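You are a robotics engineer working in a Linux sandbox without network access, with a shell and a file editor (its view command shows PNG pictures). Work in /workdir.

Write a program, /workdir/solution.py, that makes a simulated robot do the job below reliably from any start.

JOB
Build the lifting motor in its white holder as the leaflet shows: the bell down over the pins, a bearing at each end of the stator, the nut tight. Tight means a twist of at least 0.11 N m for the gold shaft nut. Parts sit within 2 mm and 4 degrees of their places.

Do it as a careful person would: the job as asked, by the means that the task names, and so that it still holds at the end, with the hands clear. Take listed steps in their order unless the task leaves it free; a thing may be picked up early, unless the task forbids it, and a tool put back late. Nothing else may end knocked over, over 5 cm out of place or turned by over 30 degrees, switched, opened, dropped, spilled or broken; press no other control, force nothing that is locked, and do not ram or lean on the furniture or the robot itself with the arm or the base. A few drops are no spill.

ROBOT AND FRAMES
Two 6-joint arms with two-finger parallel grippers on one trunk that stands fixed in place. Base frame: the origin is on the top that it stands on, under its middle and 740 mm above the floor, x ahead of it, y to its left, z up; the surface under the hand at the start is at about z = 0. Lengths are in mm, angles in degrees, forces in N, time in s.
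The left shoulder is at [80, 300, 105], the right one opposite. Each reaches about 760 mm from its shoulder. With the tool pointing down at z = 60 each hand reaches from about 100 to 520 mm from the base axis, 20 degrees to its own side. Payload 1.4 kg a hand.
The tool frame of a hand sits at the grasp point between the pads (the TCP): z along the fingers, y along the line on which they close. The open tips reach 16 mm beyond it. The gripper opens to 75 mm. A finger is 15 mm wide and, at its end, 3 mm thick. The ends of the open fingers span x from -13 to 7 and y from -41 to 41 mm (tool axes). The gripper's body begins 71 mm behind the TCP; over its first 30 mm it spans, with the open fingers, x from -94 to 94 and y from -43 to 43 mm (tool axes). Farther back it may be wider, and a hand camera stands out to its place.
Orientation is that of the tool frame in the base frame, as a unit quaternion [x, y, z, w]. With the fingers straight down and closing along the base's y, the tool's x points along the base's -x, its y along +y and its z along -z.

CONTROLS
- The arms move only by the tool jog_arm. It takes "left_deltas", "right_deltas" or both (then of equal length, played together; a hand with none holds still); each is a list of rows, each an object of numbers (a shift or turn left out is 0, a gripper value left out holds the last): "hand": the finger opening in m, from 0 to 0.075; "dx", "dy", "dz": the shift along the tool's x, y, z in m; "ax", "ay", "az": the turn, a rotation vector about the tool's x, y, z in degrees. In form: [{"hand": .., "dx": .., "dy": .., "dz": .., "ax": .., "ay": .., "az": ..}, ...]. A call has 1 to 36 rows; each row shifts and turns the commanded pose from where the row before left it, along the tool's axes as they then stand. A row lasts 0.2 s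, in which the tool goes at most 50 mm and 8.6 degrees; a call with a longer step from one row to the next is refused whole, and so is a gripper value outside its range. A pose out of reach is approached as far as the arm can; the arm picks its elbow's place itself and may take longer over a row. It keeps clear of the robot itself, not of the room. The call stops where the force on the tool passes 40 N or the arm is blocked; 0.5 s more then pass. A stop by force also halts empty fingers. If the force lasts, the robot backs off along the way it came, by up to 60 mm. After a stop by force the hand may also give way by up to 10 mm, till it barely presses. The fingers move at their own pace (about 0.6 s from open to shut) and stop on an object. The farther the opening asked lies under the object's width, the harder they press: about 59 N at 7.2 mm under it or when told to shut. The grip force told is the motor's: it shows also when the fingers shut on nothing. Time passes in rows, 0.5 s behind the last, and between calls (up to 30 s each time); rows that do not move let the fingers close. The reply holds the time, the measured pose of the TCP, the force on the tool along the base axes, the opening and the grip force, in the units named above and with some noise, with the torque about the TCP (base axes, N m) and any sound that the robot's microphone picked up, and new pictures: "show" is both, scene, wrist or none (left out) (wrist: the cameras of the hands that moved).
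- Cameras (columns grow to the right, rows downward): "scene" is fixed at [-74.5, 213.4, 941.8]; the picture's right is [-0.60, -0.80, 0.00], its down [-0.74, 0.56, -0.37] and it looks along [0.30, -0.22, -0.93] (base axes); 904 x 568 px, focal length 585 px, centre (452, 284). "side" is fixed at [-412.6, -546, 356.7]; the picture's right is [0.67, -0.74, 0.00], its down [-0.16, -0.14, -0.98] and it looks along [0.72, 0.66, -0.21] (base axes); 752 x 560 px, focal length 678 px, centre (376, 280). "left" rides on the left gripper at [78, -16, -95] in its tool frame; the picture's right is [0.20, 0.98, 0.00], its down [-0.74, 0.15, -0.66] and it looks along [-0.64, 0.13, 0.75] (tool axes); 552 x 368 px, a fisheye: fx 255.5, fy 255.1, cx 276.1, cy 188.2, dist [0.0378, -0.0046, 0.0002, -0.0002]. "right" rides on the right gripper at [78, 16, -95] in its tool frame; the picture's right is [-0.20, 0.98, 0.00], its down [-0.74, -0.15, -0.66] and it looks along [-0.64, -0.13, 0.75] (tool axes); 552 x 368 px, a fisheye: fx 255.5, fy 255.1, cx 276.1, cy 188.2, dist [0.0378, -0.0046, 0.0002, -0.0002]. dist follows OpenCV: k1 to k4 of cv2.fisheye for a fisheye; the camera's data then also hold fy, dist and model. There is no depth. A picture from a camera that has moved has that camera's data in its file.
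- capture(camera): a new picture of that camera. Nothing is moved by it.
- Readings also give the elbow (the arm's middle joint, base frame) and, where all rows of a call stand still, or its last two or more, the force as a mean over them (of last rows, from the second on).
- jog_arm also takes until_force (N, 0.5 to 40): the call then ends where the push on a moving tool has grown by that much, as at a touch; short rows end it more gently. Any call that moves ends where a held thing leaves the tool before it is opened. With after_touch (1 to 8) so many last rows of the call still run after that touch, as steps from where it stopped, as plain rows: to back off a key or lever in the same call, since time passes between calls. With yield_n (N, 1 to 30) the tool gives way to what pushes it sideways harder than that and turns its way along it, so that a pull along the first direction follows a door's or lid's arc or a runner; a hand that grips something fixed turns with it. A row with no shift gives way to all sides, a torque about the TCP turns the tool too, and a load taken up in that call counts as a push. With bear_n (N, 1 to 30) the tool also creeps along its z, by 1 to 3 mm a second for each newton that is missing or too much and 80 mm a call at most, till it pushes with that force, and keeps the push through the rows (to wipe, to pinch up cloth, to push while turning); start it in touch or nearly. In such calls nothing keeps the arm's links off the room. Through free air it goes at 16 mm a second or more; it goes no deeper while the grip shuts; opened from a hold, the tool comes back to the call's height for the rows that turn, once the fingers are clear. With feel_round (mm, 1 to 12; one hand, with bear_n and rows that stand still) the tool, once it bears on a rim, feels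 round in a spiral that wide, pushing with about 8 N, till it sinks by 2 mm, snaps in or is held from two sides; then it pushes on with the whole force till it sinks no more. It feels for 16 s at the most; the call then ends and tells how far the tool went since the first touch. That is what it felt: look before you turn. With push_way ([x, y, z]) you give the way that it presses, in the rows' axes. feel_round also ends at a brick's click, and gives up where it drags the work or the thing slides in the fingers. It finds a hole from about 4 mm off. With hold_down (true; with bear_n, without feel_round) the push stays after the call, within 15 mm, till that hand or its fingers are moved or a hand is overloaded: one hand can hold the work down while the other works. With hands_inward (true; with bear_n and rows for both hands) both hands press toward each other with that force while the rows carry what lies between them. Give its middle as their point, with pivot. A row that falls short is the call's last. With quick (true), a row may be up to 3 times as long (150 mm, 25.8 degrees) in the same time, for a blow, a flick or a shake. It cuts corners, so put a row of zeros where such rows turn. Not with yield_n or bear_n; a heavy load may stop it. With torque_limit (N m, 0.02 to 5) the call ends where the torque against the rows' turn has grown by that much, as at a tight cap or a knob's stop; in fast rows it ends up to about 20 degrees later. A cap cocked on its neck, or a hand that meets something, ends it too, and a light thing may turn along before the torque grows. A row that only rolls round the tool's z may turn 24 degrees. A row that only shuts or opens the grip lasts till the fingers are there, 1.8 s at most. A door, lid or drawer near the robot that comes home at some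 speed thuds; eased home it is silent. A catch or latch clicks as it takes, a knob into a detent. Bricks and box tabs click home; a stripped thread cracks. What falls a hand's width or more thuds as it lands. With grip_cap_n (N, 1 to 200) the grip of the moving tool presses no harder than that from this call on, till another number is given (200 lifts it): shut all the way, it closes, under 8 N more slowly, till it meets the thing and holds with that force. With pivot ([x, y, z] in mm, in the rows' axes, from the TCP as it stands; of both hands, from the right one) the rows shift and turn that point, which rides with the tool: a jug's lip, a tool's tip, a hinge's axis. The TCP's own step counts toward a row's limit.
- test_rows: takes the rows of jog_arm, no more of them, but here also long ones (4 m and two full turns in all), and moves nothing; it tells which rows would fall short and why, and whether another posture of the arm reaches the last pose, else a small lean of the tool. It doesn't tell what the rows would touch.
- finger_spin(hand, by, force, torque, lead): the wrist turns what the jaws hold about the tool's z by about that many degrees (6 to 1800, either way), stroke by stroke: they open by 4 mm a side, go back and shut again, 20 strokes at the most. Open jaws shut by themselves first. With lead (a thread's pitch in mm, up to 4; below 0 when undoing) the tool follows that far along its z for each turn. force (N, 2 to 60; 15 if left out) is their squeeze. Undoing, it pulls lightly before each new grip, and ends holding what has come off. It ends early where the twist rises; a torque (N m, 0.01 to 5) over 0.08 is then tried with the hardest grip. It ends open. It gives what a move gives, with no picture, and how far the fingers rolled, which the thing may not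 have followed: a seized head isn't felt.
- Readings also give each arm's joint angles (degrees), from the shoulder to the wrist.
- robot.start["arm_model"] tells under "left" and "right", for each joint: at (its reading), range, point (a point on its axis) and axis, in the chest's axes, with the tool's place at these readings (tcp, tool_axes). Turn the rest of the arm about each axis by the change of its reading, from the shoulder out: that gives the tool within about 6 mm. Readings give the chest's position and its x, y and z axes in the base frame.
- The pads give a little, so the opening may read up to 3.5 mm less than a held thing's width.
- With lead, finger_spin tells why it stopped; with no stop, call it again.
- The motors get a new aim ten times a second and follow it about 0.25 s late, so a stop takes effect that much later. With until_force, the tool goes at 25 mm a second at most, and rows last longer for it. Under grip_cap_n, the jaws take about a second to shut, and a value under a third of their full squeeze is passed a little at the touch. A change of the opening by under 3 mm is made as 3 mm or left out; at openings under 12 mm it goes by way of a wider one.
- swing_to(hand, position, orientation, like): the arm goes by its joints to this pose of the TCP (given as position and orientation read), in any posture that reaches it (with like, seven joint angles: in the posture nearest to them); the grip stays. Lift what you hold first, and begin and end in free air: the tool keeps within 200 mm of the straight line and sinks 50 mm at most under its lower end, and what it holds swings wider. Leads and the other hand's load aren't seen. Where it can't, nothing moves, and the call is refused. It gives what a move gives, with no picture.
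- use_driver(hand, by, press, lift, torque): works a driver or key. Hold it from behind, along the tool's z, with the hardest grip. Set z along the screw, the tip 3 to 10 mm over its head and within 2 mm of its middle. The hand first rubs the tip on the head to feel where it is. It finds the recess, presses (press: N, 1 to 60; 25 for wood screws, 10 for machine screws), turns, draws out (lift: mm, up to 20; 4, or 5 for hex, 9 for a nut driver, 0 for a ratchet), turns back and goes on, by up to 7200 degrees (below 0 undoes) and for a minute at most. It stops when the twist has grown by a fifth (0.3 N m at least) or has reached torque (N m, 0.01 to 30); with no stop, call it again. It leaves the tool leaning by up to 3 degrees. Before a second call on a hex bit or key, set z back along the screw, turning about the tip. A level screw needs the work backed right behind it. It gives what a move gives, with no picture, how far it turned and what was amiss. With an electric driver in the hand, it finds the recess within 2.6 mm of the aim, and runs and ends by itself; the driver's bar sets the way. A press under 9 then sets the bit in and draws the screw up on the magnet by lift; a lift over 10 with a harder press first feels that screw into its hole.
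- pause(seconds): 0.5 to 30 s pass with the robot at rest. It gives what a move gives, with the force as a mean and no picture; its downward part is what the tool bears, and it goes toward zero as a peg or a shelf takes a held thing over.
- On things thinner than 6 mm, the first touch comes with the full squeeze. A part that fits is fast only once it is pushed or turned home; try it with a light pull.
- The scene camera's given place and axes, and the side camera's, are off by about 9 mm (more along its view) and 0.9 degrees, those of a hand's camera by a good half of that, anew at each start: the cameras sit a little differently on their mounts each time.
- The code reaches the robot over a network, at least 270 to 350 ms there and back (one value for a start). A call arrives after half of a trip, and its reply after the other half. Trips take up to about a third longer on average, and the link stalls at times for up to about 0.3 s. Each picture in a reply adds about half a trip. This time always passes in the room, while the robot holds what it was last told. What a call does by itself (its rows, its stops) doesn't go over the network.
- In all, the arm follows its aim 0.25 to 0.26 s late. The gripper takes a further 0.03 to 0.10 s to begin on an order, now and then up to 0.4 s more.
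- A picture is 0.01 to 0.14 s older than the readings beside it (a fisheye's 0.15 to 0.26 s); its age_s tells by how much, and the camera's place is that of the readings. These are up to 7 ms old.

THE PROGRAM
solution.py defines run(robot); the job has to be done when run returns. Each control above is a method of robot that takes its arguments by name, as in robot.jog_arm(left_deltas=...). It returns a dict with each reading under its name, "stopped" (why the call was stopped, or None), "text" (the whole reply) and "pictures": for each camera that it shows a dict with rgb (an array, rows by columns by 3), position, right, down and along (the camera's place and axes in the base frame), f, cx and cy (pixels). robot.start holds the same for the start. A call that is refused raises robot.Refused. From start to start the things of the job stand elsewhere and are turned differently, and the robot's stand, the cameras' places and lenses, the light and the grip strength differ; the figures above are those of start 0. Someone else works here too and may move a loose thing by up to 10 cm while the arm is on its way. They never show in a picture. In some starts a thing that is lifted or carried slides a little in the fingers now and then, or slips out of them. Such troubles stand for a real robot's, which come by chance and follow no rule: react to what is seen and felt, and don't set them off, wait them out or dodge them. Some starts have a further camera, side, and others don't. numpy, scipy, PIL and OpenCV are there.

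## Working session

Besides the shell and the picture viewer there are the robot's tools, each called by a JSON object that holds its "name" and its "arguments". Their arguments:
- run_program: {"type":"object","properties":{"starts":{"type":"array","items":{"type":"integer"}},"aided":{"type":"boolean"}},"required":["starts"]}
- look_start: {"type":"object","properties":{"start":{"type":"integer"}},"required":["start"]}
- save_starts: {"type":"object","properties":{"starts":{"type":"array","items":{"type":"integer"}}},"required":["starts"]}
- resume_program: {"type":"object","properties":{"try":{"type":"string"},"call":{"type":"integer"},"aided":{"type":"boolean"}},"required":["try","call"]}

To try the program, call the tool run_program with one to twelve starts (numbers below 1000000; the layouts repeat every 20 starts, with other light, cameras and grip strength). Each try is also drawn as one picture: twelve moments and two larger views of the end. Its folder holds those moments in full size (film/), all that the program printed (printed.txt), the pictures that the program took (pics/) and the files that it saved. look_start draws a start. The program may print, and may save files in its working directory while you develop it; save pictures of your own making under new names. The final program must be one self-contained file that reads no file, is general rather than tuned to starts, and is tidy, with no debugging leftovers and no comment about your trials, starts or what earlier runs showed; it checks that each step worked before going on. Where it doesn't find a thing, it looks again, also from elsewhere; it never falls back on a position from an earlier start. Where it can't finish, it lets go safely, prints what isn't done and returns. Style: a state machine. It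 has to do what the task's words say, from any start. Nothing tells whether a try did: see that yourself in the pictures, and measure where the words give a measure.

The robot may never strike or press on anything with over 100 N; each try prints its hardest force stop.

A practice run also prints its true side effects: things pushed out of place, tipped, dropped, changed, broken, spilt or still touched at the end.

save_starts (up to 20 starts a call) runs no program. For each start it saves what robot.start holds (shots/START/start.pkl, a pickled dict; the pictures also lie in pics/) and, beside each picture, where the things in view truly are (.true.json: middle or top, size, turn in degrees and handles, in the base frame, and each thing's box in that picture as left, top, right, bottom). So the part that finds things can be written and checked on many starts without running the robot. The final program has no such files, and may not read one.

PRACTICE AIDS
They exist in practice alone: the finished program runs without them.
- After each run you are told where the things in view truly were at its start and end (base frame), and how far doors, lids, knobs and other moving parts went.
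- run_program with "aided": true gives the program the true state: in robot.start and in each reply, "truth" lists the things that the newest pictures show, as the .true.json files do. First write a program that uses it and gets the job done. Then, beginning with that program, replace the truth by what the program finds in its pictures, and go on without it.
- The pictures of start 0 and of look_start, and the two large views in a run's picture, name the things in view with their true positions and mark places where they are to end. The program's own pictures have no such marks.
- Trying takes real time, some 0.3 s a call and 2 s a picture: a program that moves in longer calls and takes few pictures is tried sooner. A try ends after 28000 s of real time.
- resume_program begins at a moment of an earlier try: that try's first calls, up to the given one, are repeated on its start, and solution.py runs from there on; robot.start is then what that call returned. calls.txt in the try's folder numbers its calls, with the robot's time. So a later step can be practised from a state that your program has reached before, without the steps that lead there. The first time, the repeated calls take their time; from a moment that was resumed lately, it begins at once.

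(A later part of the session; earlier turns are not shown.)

{"name": "run_program", "arguments": {"starts": [140,141,142,143,144,145,146,147,148,149,150,151]}}

```text
start 140: the program ran to its end; ended at 707 s after 394 calls; force stops 0; side effects: none; picture: runs/038_start140/film.png
truly, at the start (base frame, mm): red motor bell middle [126.0, 89.0, 24.0], turned 170.0 degrees; ball bearing middle [300.0, 207.0, 24.0], turned -81.0 degrees; wound stator middle [239.0, -194.0, 16.0], turned 83.0 degrees; ball bearing middle [317.0, 108.0, 24.0], turned -81.0 degrees; gold shaft nut middle [308.0, 158.0, 28.0], turned 99.0 degrees; leaflet middle [531.0, -169.0, 133.0], turned -105.0 degrees; bearing peg board middle [308.0, 158.0, 13.0], turned -81.0 degrees; spring clamp middle [531.0, 439.0, 13.0], turned 125.0 degrees; green cell middle [284.0, -461.0, 41.0], turned 90.0 degrees; green cell middle [284.0, -507.0, 41.0], turned 90.0 degrees; wooden cell rack middle [284.0, -530.0, 15.0], turned -90.0 degrees; green cell middle [284.0, -553.0, 41.0], turned 90.0 degrees; green cell middle [284.0, -599.0, 41.0], turned 90.0 degrees; silver thumb nut middle [204.0, -595.0, 8.0], turned 90.0 degrees
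truly, at the end (base frame, mm): red motor bell middle [234.0, -60.0, 32.0], turned 136.0 degrees; ball bearing middle [234.0, -60.0, 43.0], turned -156.0 degrees; wound stator middle [234.0, -59.0, 31.0], turned 84.0 degrees; ball bearing middle [234.0, -60.0, 19.0], turned -130.0 degrees; gold shaft nut middle [234.0, -60.0, 56.0], turned 100.0 degrees; green cell middle [284.0, -461.0, 41.0], turned 90.0 degrees; green cell middle [284.0, -507.0, 41.0], turned 90.0 degrees; green cell middle [284.0, -553.0, 41.0], turned 90.0 degrees; wooden cell rack middle [284.0, -530.0, 15.0], turned -90.0 degrees; silver thumb nut middle [204.0, -595.0, 8.0], turned 90.0 degrees; green cell middle [284.0, -599.0, 41.0], turned 90.0 degrees; bearing peg board middle [308.0, 157.0, 13.0], turned -81.0 degrees; white pack shell middle [249.0, -730.0, 49.0], turned -90.0 degrees; spring clamp middle [531.0, 439.0, 13.0], turned 125.0 degrees; leaflet middle [531.0, -169.0, 133.0], turned -105.0 degrees; leaflet middle [538.0, -730.0, 133.0], turned -90.0 degrees
The nut takes a twist of 0.27 N m.
The motor is built and the nut is tight.

start 141: the program ran to its end; ended at 709 s after 407 calls; force stops 0; side effects: none; picture: runs/038_start141/film.png
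truly, at the start (base frame, mm): red motor bell middle [93.0, 73.0, 24.0], turned -113.0 degrees; ball bearing middle [190.0, 231.0, 24.0], turned -98.0 degrees; wound stator middle [208.0, -164.0, 16.0], turned 92.0 degrees; ball bearing middle [177.0, 132.0, 24.0], turned -98.0 degrees; gold shaft nut middle [184.0, 182.0, 28.0], turned 82.0 degrees; green cell middle [234.0, -461.0, 41.0], turned 90.0 degrees; green cell middle [234.0, -507.0, 41.0], turned 90.0 degrees; green cell middle [234.0, -553.0, 41.0], turned 90.0 degrees; wooden cell rack middle [234.0, -530.0, 15.0], turned -90.0 degrees; green cell middle [234.0, -599.0, 41.0], turned 90.0 degrees; silver thumb nut middle [154.0, -595.0, 8.0], turned 90.0 degrees; spring clamp middle [481.0, 439.0, 13.0], turned 125.0 degrees; bearing peg board middle [184.0, 182.0, 13.0], turned -98.0 degrees; leaflet middle [354.0, -211.0, 133.0], turned -92.0 degrees; white pack shell middle [199.0, -730.0, 49.0], turned -90.0 degrees; leaflet middle [488.0, -730.0, 133.0], turned -90.0 degrees
truly, at the end (base frame, mm): red motor bell middle [184.0, -60.0, 32.0], turned -104.0 degrees; ball bearing middle [184.0, -60.0, 43.0], turned -125.0 degrees; wound stator middle [184.0, -60.0, 31.0], turned 34.0 degrees; ball bearing middle [184.0, -60.0, 19.0], turned -151.0 degrees; gold shaft nut middle [184.0, -60.0, 56.0], turned 84.0 degrees; green cell middle [234.0, -461.0, 41.0], turned 90.0 degrees; green cell middle [234.0, -507.0, 41.0], turned 90.0 degrees; green cell middle [234.0, -553.0, 41.0], turned 90.0 degrees; wooden cell rack middle [234.0, -530.0, 15.0], turned -90.0 degrees; green cell middle [234.0, -599.0, 41.0], turned 90.0 degrees; silver thumb nut middle [154.0, -595.0, 8.0], turned 90.0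 degrees; bearing peg board middle [183.0, 182.0, 13.0], turned -98.0 degrees; leaflet middle [354.0, -211.0, 133.0], turned -92.0 degrees; spring clamp middle [481.0, 439.0, 13.0], turned 125.0 degrees; white pack shell middle [199.0, -730.0, 49.0], turned -90.0 degrees; leaflet middle [488.0, -730.0, 133.0], turned -90.0 degrees
The nut takes a twist of 0.29 N m.
The motor is built and the nut is tight.

start 142: the program ran to its end; ended at 712 s after 397 calls; force stops 0; side effects: none; picture: runs/038_start142/film.png
truly, at the start (base frame, mm): red motor bell middle [179.0, 102.0, 24.0], turned -45.0 degrees; ball bearing middle [373.0, 274.0, 24.0], turned -80.0 degrees; wound stator middle [344.0, -200.0, 16.0], turned 129.0 degrees; ball bearing middle [390.0, 175.0, 24.0], turned -80.0 degrees; gold shaft nut middle [382.0, 224.0, 28.0], turned 100.0 degrees; bearing peg board middle [382.0, 224.0, 13.0], turned -80.0 degrees; green cell middle [334.0, -411.0, 41.0], turned 90.0 degrees; green cell middle [334.0, -457.0, 41.0], turned 90.0 degrees; wooden cell rack middle [334.0, -480.0, 15.0], turned -90.0 degrees; green cell middle [334.0, -503.0, 41.0], turned 90.0 degrees; green cell middle [334.0, -549.0, 41.0], turned 90.0 degrees; spring clamp middle [581.0, 489.0, 13.0], turned 125.0 degrees; silver thumb nut middle [254.0, -545.0, 8.0], turned 90.0 degrees; leaflet middle [605.0, 62.0, 133.0], turned -84.0 degrees; white pack shell middle [299.0, -680.0, 49.0], turned -90.0 degrees; leaflet middle [588.0, -680.0, 133.0], turned -90.0 degrees
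truly, at the end (base frame, mm): red motor bell middle [284.0, -10.0, 32.0], turned -44.0 degrees; ball bearing middle [284.0, -10.0, 43.0], turned -154.0 degrees; wound stator middle [285.0, -10.0, 31.0], turned 144.0 degrees; ball bearing middle [284.0, -10.0, 19.0], turned -130.0 degrees; gold shaft nut middle [284.0, -10.0, 56.0], turned 98.0 degrees; green cell middle [334.0, -411.0, 41.0], turned 90.0 degrees; green cell middle [334.0, -457.0, 41.0], turned 90.0 degrees; green cell middle [334.0, -503.0, 41.0], turned 90.0 degrees; wooden cell rack middle [334.0, -480.0, 15.0], turned -90.0 degrees; silver thumb nut middle [254.0, -545.0, 8.0], turned 90.0 degrees; green cell middle [334.0, -549.0, 41.0], turned 90.0 degrees; bearing peg board middle [382.0, 224.0, 13.0], turned -80.0 degrees; spring clamp middle [581.0, 489.0, 13.0], turned 125.0 degrees
The nut takes a twist of 0.27 N m.
The motor is built and the nut is tight.

start 143: the program ran to its end; ended at 646 s after 353 calls; force stops 0; side effects: none; picture: runs/038_start143/film.png
truly, at the start (base frame, mm): red motor bell middle [118.0, -67.0, 24.0], turned 41.0 degrees; ball bearing middle [114.0, 119.0, 24.0], turned -57.0 degrees; wound stator middle [287.0, -134.0, 16.0], turned -45.0 degrees; ball bearing middle [169.0, 35.0, 24.0], turned -57.0 degrees; gold shaft nut middle [141.0, 77.0, 28.0], turned 123.0 degrees; leaflet middle [514.0, -238.0, 133.0], turned -95.0 degrees; spring clamp middle [481.0, 339.0, 13.0], turned 125.0 degrees; green cell middle [234.0, -561.0, 41.0], turned 90.0 degrees; bearing peg board middle [141.0, 77.0, 13.0], turned -57.0 degrees; wooden cell rack middle [234.0, -630.0, 15.0], turned -90.0 degrees
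truly, at the end (base frame, mm): red motor bell middle [184.0, -160.0, 32.0], turned 16.0 degrees; ball bearing middle [184.0, -160.0, 43.0], turned -133.0 degrees; wound stator middle [184.0, -160.0, 31.0], turned -68.0 degrees; ball bearing middle [184.0, -160.0, 19.0], turned -116.0 degrees; gold shaft nut middle [184.0, -160.0, 56.0], turned 125.0 degrees; green cell middle [234.0, -561.0, 41.0], turned 90.0 degrees; green cell middle [234.0, -607.0, 41.0], turned 90.0 degrees; wooden cell rack middle [234.0, -630.0, 15.0], turned -90.0 degrees; green cell middle [234.0, -653.0, 41.0], turned 90.0 degrees; spring clamp middle [481.0, 339.0, 13.0], turned 125.0 degrees; bearing peg board middle [141.0, 77.0, 13.0], turned -57.0 degrees; green cell middle [234.0, -699.0, 41.0], turned 90.0 degrees; silver thumb nut middle [154.0, -695.0, 8.0], turned 90.0 degrees; leaflet middle [514.0, -238.0, 133.0], turned -95.0 degrees; white pack shell middle [199.0, -830.0, 49.0], turned -90.0 degrees
The nut takes a twist of 0.34 N m.
The motor is built and the nut is tight.

start 144: the program ran to its end; ended at 809 s after 450 calls; force stops 0; side effects: none; picture: runs/038_start144/film.png
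truly, at the start (base frame, mm): red motor bell middle [262.0, 63.0, 24.0], turned 8.0 degrees; ball bearing middle [319.0, 258.0, 24.0], turned -122.0 degrees; wound stator middle [160.0, -202.0, 16.0], turned -153.0 degrees; ball bearing middle [265.0, 174.0, 24.0], turned -122.0 degrees; gold shaft nut middle [292.0, 216.0, 28.0], turned 58.0 degrees; bearing peg board middle [292.0, 216.0, 13.0], turned -122.0 degrees; green cell middle [334.0, -461.0, 41.0], turned 90.0 degrees; green cell middle [334.0, -507.0, 41.0], turned 90.0 degrees; leaflet middle [561.0, -100.0, 133.0], turned -91.0 degrees; spring clamp middle [581.0, 439.0, 13.0], turned 125.0 degrees; wooden cell rack middle [334.0, -530.0, 15.0], turned -90.0 degrees; green cell middle [334.0, -553.0, 41.0], turned 90.0 degrees; green cell middle [334.0, -599.0, 41.0], turned 90.0 degrees; silver thumb nut middle [254.0, -595.0, 8.0], turned 90.0 degrees
truly, at the end (base frame, mm): red motor bell middle [284.0, -60.0, 32.0], turned -44.0 degrees; ball bearing middle [284.0, -60.0, 43.0], turned 103.0 degrees; wound stator middle [284.0, -60.0, 31.0], turned -125.0 degrees; ball bearing middle [284.0, -60.0, 19.0], turned 114.0 degrees; gold shaft nut middle [284.0, -60.0, 56.0], turned 55.0 degrees; green cell middle [334.0, -461.0, 41.0], turned 90.0 degrees; green cell middle [334.0, -507.0, 41.0], turned 90.0 degrees; bearing peg board middle [292.0, 216.0, 13.0], turned -122.0 degrees; green cell middle [334.0, -553.0, 41.0], turned 90.0 degrees; silver thumb nut middle [254.0, -595.0, 8.0], turned 90.0 degrees; wooden cell rack middle [334.0, -530.0, 15.0], turned -90.0 degrees; green cell middle [334.0, -599.0, 41.0], turned 90.0 degrees; white pack shell middle [299.0, -730.0, 49.0],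 turned -90.0 degrees; spring clamp middle [581.0, 439.0, 13.0], turned 125.0 degrees
The nut takes a twist of 0.28 N m.
The motor is built and the nut is tight.

start 145: the program ran to its end; ended at 782 s after 441 calls; force stops 0; side effects: none; picture: runs/038_start145/film.png
truly, at the start (base frame, mm): red motor bell middle [230.0, 127.0, 24.0], turned 174.0 degrees; ball bearing middle [248.0, 305.0, 24.0], turned -62.0 degrees; wound stator middle [68.0, -86.0, 16.0], turned -150.0 degrees; ball bearing middle [295.0, 216.0, 24.0], turned -62.0 degrees; gold shaft nut middle [272.0, 261.0, 28.0], turned 118.0 degrees; green cell middle [234.0, -411.0, 41.0], turned 90.0 degrees; bearing peg board middle [272.0, 261.0, 13.0], turned -62.0 degrees; leaflet middle [414.0, -141.0, 133.0], turned -79.0 degrees; green cell middle [234.0, -457.0, 41.0], turned 90.0 degrees; wooden cell rack middle [234.0, -480.0, 15.0], turned -90.0 degrees; green cell middle [234.0, -503.0, 41.0], turned 90.0 degrees; spring clamp middle [481.0, 489.0, 13.0], turned 125.0 degrees; green cell middle [234.0, -549.0, 41.0], turned 90.0 degrees; silver thumb nut middle [154.0, -545.0, 8.0], turned 90.0 degrees; white pack shell middle [199.0, -680.0, 49.0], turned -90.0 degrees; leaflet middle [488.0, -680.0, 133.0], turned -90.0 degrees
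truly, at the end (base frame, mm): red motor bell middle [184.0, -10.0, 32.0], turned -164.0 degrees; ball bearing middle [184.0, -10.0, 43.0], turned -135.0 degrees; wound stator middle [184.0, -9.0, 31.0], turned -106.0 degrees; ball bearing middle [184.0, -10.0, 19.0], turned -126.0 degrees; gold shaft nut middle [184.0, -10.0, 56.0], turned 97.0 degrees; green cell middle [234.0, -411.0, 41.0], turned 90.0 degrees; green cell middle [234.0, -457.0, 41.0], turned 90.0 degrees; green cell middle [234.0, -503.0, 41.0], turned 90.0 degrees; wooden cell rack middle [234.0, -480.0, 15.0], turned -90.0 degrees; green cell middle [234.0, -549.0, 41.0], turned 90.0 degrees; bearing peg board middle [271.0, 261.0, 13.0], turned -62.0 degrees; silver thumb nut middle [154.0, -545.0, 8.0], turned 90.0 degrees; spring clamp middle [481.0, 489.0, 13.0], turned 125.0 degrees; white pack shell middle [199.0, -680.0, 49.0], turned -90.0 degrees; leaflet middle [414.0, -141.0, 133.0], turned -79.0 degrees; leaflet middle [488.0, -680.0, 133.0], turned -90.0 degrees
The nut takes a twist of 0.39 N m.
The motor is built and the nut is tight.

start 146: the program ran to its end; ended at 741 s after 409 calls; force stops 0; side effects: none; picture: runs/038_start146/film.png
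truly, at the start (base frame, mm): red motor bell middle [121.0, -88.0, 24.0], turned -59.0 degrees; ball bearing middle [386.0, 183.0, 24.0], turned -109.0 degrees; wound stator middle [392.0, -254.0, 16.0], turned -138.0 degrees; ball bearing middle [355.0, 88.0, 24.0], turned -109.0 degrees; gold shaft nut middle [371.0, 135.0, 28.0], turned 71.0 degrees; bearing peg board middle [371.0, 135.0, 13.0], turned -109.0 degrees; spring clamp middle [581.0, 389.0, 13.0], turned 125.0 degrees; green cell middle [334.0, -511.0, 41.0], turned 90.0 degrees; leaflet middle [583.0, -120.0, 133.0], turned -96.0 degrees; green cell middle [334.0, -557.0, 41.0], turned 90.0 degrees; wooden cell rack middle [334.0, -580.0, 15.0], turned -90.0 degrees; green cell middle [334.0, -603.0, 41.0], turned 90.0 degrees; green cell middle [334.0, -649.0, 41.0], turned 90.0 degrees; silver thumb nut middle [254.0, -645.0, 8.0], turned 90.0 degrees
truly, at the end (base frame, mm): red motor bell middle [284.0, -110.0, 32.0], turned -44.0 degrees; ball bearing middle [284.0, -110.0, 43.0], turned -173.0 degrees; wound stator middle [284.0, -110.0, 31.0], turned -172.0 degrees; ball bearing middle [284.0, -110.0, 19.0], turned -150.0 degrees; gold shaft nut middle [284.0, -110.0, 56.0], turned 74.0 degrees; green cell middle [334.0, -511.0, 41.0], turned 90.0 degrees; green cell middle [334.0, -557.0, 41.0], turned 90.0 degrees; wooden cell rack middle [334.0, -580.0, 15.0], turned -90.0 degrees; green cell middle [334.0, -603.0, 41.0], turned 90.0 degrees; silver thumb nut middle [254.0, -645.0, 8.0], turned 90.0 degrees; green cell middle [334.0, -649.0, 41.0], turned 90.0 degrees; bearing peg board middle [370.0, 136.0, 13.0], turned -109.0 degrees; spring clamp middle [581.0, 389.0, 13.0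], turned 125.0 degrees; white pack shell middle [299.0, -780.0, 49.0], turned -90.0 degrees
The nut takes a twist of 0.30 N m.
The motor is built and the nut is tight.

start 147: the program ran to its end; ended at 739 s after 429 calls; force stops 0; side effects: none; picture: runs/038_start147/film.png
truly, at the start (base frame, mm): red motor bell middle [198.0, -22.0, 24.0], turned -55.0 degrees; ball bearing middle [263.0, 216.0, 24.0], turned -68.0 degrees; wound stator middle [311.0, -303.0, 16.0], turned 137.0 degrees; ball bearing middle [301.0, 124.0, 24.0], turned -68.0 degrees; gold shaft nut middle [282.0, 170.0, 28.0], turned 112.0 degrees; bearing peg board middle [282.0, 170.0, 13.0], turned -68.0 degrees; leaflet middle [545.0, -119.0, 133.0], turned -89.0 degrees; spring clamp middle [581.0, 389.0, 13.0], turned 125.0 degrees; green cell middle [334.0, -511.0, 41.0], turned 90.0 degrees; green cell middle [334.0, -557.0, 41.0], turned 90.0 degrees; wooden cell rack middle [334.0, -580.0, 15.0], turned -90.0 degrees; green cell middle [334.0, -603.0, 41.0], turned 90.0 degrees; green cell middle [334.0, -649.0, 41.0], turned 90.0 degrees; silver thumb nut middle [254.0, -645.0, 8.0], turned 90.0 degrees
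truly, at the end (base frame, mm): red motor bell middle [284.0, -110.0, 32.0], turned -104.0 degrees; ball bearing middle [284.0, -110.0, 43.0], turned -110.0 degrees; wound stator middle [285.0, -111.0, 31.0], turned 160.0 degrees; ball bearing middle [284.0, -110.0, 19.0], turned -110.0 degrees; gold shaft nut middle [284.0, -110.0, 56.0], turned 74.0 degrees; green cell middle [334.0, -511.0, 41.0], turned 90.0 degrees; green cell middle [334.0, -557.0, 41.0], turned 90.0 degrees; bearing peg board middle [282.0, 170.0, 13.0], turned -68.0 degrees; wooden cell rack middle [334.0, -580.0, 15.0], turned -90.0 degrees; green cell middle [334.0, -603.0, 41.0], turned 90.0 degrees; green cell middle [334.0, -649.0, 41.0], turned 90.0 degrees; spring clamp middle [581.0, 389.0, 13.0], turned 125.0 degrees; white pack shell middle [299.0, -780.0, 49.0], turned -90.0 degrees
The nut takes a twist of 0.23 N m.
The motor is built and the nut is tight.

start 148: the program ran to its end; ended at 816 s after 461 calls; force stops 0; side effects: none; picture: runs/038_start148/film.png
truly, at the start (base frame, mm): red motor bell middle [242.0, 40.0, 24.0], turned 52.0 degrees; ball bearing middle [337.0, 200.0, 24.0], turned -88.0 degrees; wound stator middle [219.0, -209.0, 16.0], turned -13.0 degrees; ball bearing middle [340.0, 100.0, 24.0], turned -88.0 degrees; gold shaft nut middle [339.0, 150.0, 28.0], turned 92.0 degrees; bearing peg board middle [339.0, 150.0, 13.0], turned -88.0 degrees; spring clamp middle [581.0, 389.0, 13.0], turned 125.0 degrees; leaflet middle [550.0, -113.0, 133.0], turned -93.0 degrees; green cell middle [334.0, -511.0, 41.0], turned 90.0 degrees; green cell middle [334.0, -557.0, 41.0], turned 90.0 degrees; wooden cell rack middle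 [334.0, -580.0, 15.0], turned -90.0 degrees; green cell middle [334.0, -603.0, 41.0], turned 90.0 degrees; green cell middle [334.0, -649.0, 41.0], turned 90.0 degrees; silver thumb nut middle [254.0, -645.0, 8.0], turned 90.0 degrees
truly, at the end (base frame, mm): red motor bell middle [284.0, -110.0, 32.0], turned 16.0 degrees; ball bearing middle [284.0, -110.0, 43.0], turned -139.0 degrees; wound stator middle [284.0, -110.0, 31.0], turned -21.0 degrees; ball bearing middle [284.0, -110.0, 19.0], turned -131.0 degrees; gold shaft nut middle [284.0, -110.0, 56.0], turned 52.0 degrees; green cell middle [334.0, -511.0, 41.0], turned 90.0 degrees; green cell middle [334.0, -557.0, 41.0], turned 90.0 degrees; wooden cell rack middle [334.0, -580.0, 15.0], turned -90.0 degrees; green cell middle [334.0, -603.0, 41.0], turned 90.0 degrees; bearing peg board middle [338.0, 150.0, 13.0], turned -88.0 degrees; green cell middle [334.0, -649.0, 41.0], turned 90.0 degrees; spring clamp middle [581.0, 389.0, 13.0], turned 125.0 degrees
The nut takes a twist of 0.25 N m.
The motor is built and the nut is tight.

start 149: the program ran to its end; ended at 802 s after 431 calls; force stops 0; side effects: none; picture: runs/038_start149/film.png
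truly, at the start (base frame, mm): red motor bell middle [197.0, -14.0, 24.0], turned 141.0 degrees; ball bearing middle [326.0, 132.0, 24.0], turned -106.0 degrees; wound stator middle [223.0, -278.0, 16.0], turned 103.0 degrees; ball bearing middle [298.0, 36.0, 24.0], turned -106.0 degrees; gold shaft nut middle [312.0, 84.0, 28.0], turned 74.0 degrees; leaflet middle [608.0, -286.0, 133.0], turned -98.0 degrees; spring clamp middle [581.0, 339.0, 13.0], turned 125.0 degrees; bearing peg board middle [312.0, 84.0, 13.0], turned -106.0 degrees; green cell middle [334.0, -561.0, 41.0], turned 90.0 degrees; green cell middle [334.0, -607.0, 41.0], turned 90.0 degrees; wooden cell rack middle [334.0, -630.0, 15.0], turned -90.0 degrees; green cell middle [334.0, -653.0, 41.0], turned 90.0 degrees; green cell middle [334.0, -699.0, 41.0], turned 90.0 degrees; silver thumb nut middle [254.0, -695.0, 8.0], turned 90.0 degrees
truly, at the end (base frame, mm): red motor bell middle [284.0, -160.0, 32.0], turned 76.0 degrees; ball bearing middle [284.0, -160.0, 43.0], turned -166.0 degrees; wound stator middle [283.0, -160.0, 31.0], turned 107.0 degrees; ball bearing middle [284.0, -160.0, 19.0], turned -52.0 degrees; gold shaft nut middle [284.0, -160.0, 56.0], turned -6.0 degrees; green cell middle [334.0, -561.0, 41.0], turned 90.0 degrees; green cell middle [334.0, -607.0, 41.0], turned 90.0 degrees; bearing peg board middle [311.0, 84.0, 13.0], turned -106.0 degrees; wooden cell rack middle [334.0, -630.0, 15.0], turned -90.0 degrees; green cell middle [334.0, -653.0, 41.0], turned 90.0 degrees; silver thumb nut middle [254.0, -695.0, 8.0], turned 90.0 degrees; green cell middle [334.0, -699.0, 41.0], turned 90.0 degrees; spring clamp middle [581.0, 339.0, 13.0], turned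 125.0 degrees; leaflet middle [608.0, -286.0, 133.0], turned -98.0 degrees
The nut takes a twist of 0.26 N m.
The motor is built and the nut is tight.

start 150: the program ran to its end; ended at 733 s after 411 calls; force stops 0; side effects: none; picture: runs/038_start150/film.png
truly, at the start (base frame, mm): red motor bell middle [104.0, 30.0, 24.0], turned -113.0 degrees; ball bearing middle [391.0, 213.0, 24.0], turned -102.0 degrees; wound stator middle [379.0, -267.0, 16.0], turned 155.0 degrees; ball bearing middle [370.0, 115.0, 24.0], turned -102.0 degrees; gold shaft nut middle [381.0, 164.0, 28.0], turned 78.0 degrees; green cell middle [334.0, -411.0, 41.0], turned 90.0 degrees; bearing peg board middle [381.0, 164.0, 13.0], turned -102.0 degrees; green cell middle [334.0, -457.0, 41.0], turned 90.0 degrees; leaflet middle [555.0, -154.0, 133.0], turned -93.0 degrees; wooden cell rack middle [334.0, -480.0, 15.0], turned -90.0 degrees; green cell middle [334.0, -503.0, 41.0], turned 90.0 degrees; green cell middle [334.0, -549.0, 41.0], turned 90.0 degrees; spring clamp middle [581.0, 489.0, 13.0], turned 125.0 degrees; silver thumb nut middle [254.0, -545.0, 8.0], turned 90.0 degrees; white pack shell middle [299.0, -680.0, 49.0], turned -90.0 degrees; leaflet middle [588.0, -680.0, 133.0], turned -90.0 degrees
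truly, at the end (base frame, mm): red motor bell middle [284.0, -10.0, 32.0], turned -164.0 degrees; ball bearing middle [284.0, -10.0, 43.0], turned -158.0 degrees; wound stator middle [284.0, -10.0, 31.0], turned 121.0 degrees; ball bearing middle [284.0, -10.0, 19.0], turned -145.0 degrees; gold shaft nut middle [284.0, -10.0, 56.0], turned 90.0 degrees; green cell middle [334.0, -411.0, 41.0], turned 90.0 degrees; green cell middle [334.0, -457.0, 41.0], turned 90.0 degrees; green cell middle [334.0, -503.0, 41.0], turned 90.0 degrees; wooden cell rack middle [334.0, -480.0, 15.0], turned -90.0 degrees; silver thumb nut middle [254.0, -545.0, 8.0], turned 90.0 degrees; green cell middle [334.0, -549.0, 41.0], turned 90.0 degrees; white pack shell middle [299.0, -680.0, 49.0], turned -90.0 degrees; bearing peg board middle [380.0, 164.0, 13.0], turned -102.0 degrees; leaflet middle [555.0, -154.0, 133.0], turned -93.0 degrees; spring clamp middle [581.0, 489.0, 13.0], turned 125.0 degrees
The nut takes a twist of 0.29 N m.
The motor is built and the nut is tight.

start 151: the program ran to its end; ended at 791 s after 462 calls; force stops 0; side effects: none; picture: runs/038_start151/film.png
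truly, at the start (base frame, mm): red motor bell middle [328.0, 6.0, 24.0], turned -36.0 degrees; ball bearing middle [255.0, 190.0, 24.0], turned -89.0 degrees; wound stator middle [248.0, -261.0, 16.0], turned -159.0 degrees; ball bearing middle [257.0, 90.0, 24.0], turned -89.0 degrees; gold shaft nut middle [256.0, 140.0, 28.0], turned 91.0 degrees; leaflet middle [567.0, -209.0, 133.0], turned -73.0 degrees; spring clamp middle [581.0, 389.0, 13.0], turned 125.0 degrees; bearing peg board middle [256.0, 140.0, 13.0], turned -89.0 degrees; green cell middle [334.0, -511.0, 41.0], turned 90.0 degrees; green cell middle [334.0, -557.0, 41.0], turned 90.0 degrees; wooden cell rack middle [334.0, -580.0, 15.0], turned -90.0 degrees; green cell middle [334.0, -603.0, 41.0], turned 90.0 degrees; green cell middle [334.0, -649.0, 41.0], turned 90.0 degrees; silver thumb nut middle [254.0, -645.0, 8.0], turned 90.0 degrees
truly, at the end (base frame, mm): red motor bell middle [284.0, -110.0, 32.0], turned -44.0 degrees; ball bearing middle [284.0, -110.0, 43.0], turned -135.0 degrees; wound stator middle [284.0, -110.0, 31.0], turned -126.0 degrees; ball bearing middle [284.0, -110.0, 19.0], turned -48.0 degrees; gold shaft nut middle [284.0, -110.0, 56.0], turned 45.0 degrees; green cell middle [334.0, -511.0, 41.0], turned 90.0 degrees; bearing peg board middle [256.0, 140.0, 13.0], turned -89.0 degrees; green cell middle [334.0, -557.0, 41.0], turned 90.0 degrees; wooden cell rack middle [334.0, -580.0, 15.0], turned -90.0 degrees; green cell middle [334.0, -603.0, 41.0], turned 90.0 degrees; silver thumb nut middle [254.0, -645.0, 8.0], turned 90.0 degrees; green cell middle [334.0, -649.0, 41.0], turned 90.0 degrees; spring clamp middle [581.0, 389.0, 13.0], turned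 125.0 degrees; white pack shell middle [299.0, -780.0, 49.0], turned -90.0 degrees; leaflet middle [567.0, -209.0, 133.0], turned -73.0 degrees
The nut takes a twist of 0.29 N m.
The motor is built and the nut is tight.
```

```bash
cd /workdir && ls && wc -l solution.py && md5sum solution.py && head -40 solution.py
```

```text
__pycache__
ba.py
build.sh
chk.pkl
chk.py
dims.py
drops.py
e1.py
e2.py
e3.py
e4.py
edit.py
exp.py
exp_drop.py
exp_drop2.py
exp_drop3.py
exp_lay.py
exp_park.py
exp_small.py
exp_stack.py
fh.py
fh2.py
fh3.py
fing.py
good_final_031.py
good_final_032.py
holders.json
kin.py
lib0.py
load.py
ly.py
ly2.py
ly3.py
ly4.py
lying.pkl
mont.py
names.py
nutlog.py
o1.txt
o2.txt
pics
qstat.py
reach0.py
runs
scenes.pkl
shots
show.py
sm.sh
solution.py
spots.py
src
st.py
start0
t1.py
t14.py
t44.py
t44b.py
t71.py
t_aud.py
t_lay.py
t_parts.py
t_reach.py
t_scene.py
t_take.py
tb.pkl
tb.py
tn.py
tr.py
trk.pkl
trk0.py
tw.py
vis0.py
wstat.py
wy.py
1752 solution.py
f3634aa4a1bb1338da2c483a51cb2336  solution.py
"""Builds the lifting motor in its holder: bell, bearing, stator, bearing, nut.

The cutting mat's lines give the true pose of every camera, so each arm calibrates itself
as it looks. Parts are found, followed in the fingers and checked in their seats by fitting
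their circles to the pictures. The class Job is the state machine.
"""

from itertools import chain, product

import cv2
import numpy as np
from scipy.optimize import least_squares
from scipy.spatial.transform import Rotation

UP = np.array([0.0, 0.0, 1.0])


# ---------------------------------------------------------------- geometry

def turn(vector):
    """Rotation matrix of a rotation vector in degrees."""
    return Rotation.from_rotvec(np.radians(vector)).as_matrix()


def turn_of(matrix):
    """Rotation vector, in degrees, of a rotation matrix."""
    return np.degrees(Rotation.from_matrix(matrix).as_rotvec())


def attitude(yaw, lean=0.0):
    """Tool axes: fingers down, camera looking toward yaw, fingers leaning that way."""
    return turn([0, 0, yaw]) @ turn([0, -lean, 0]) @ np.diag([-1.0, 1.0, -1.0])


def heading(vector):
    return float(np.degrees(np.arctan2(vector[1], vector[0])))


def yaw_of(R):
    return heading(np.cross(R[:, 1], UP))
```

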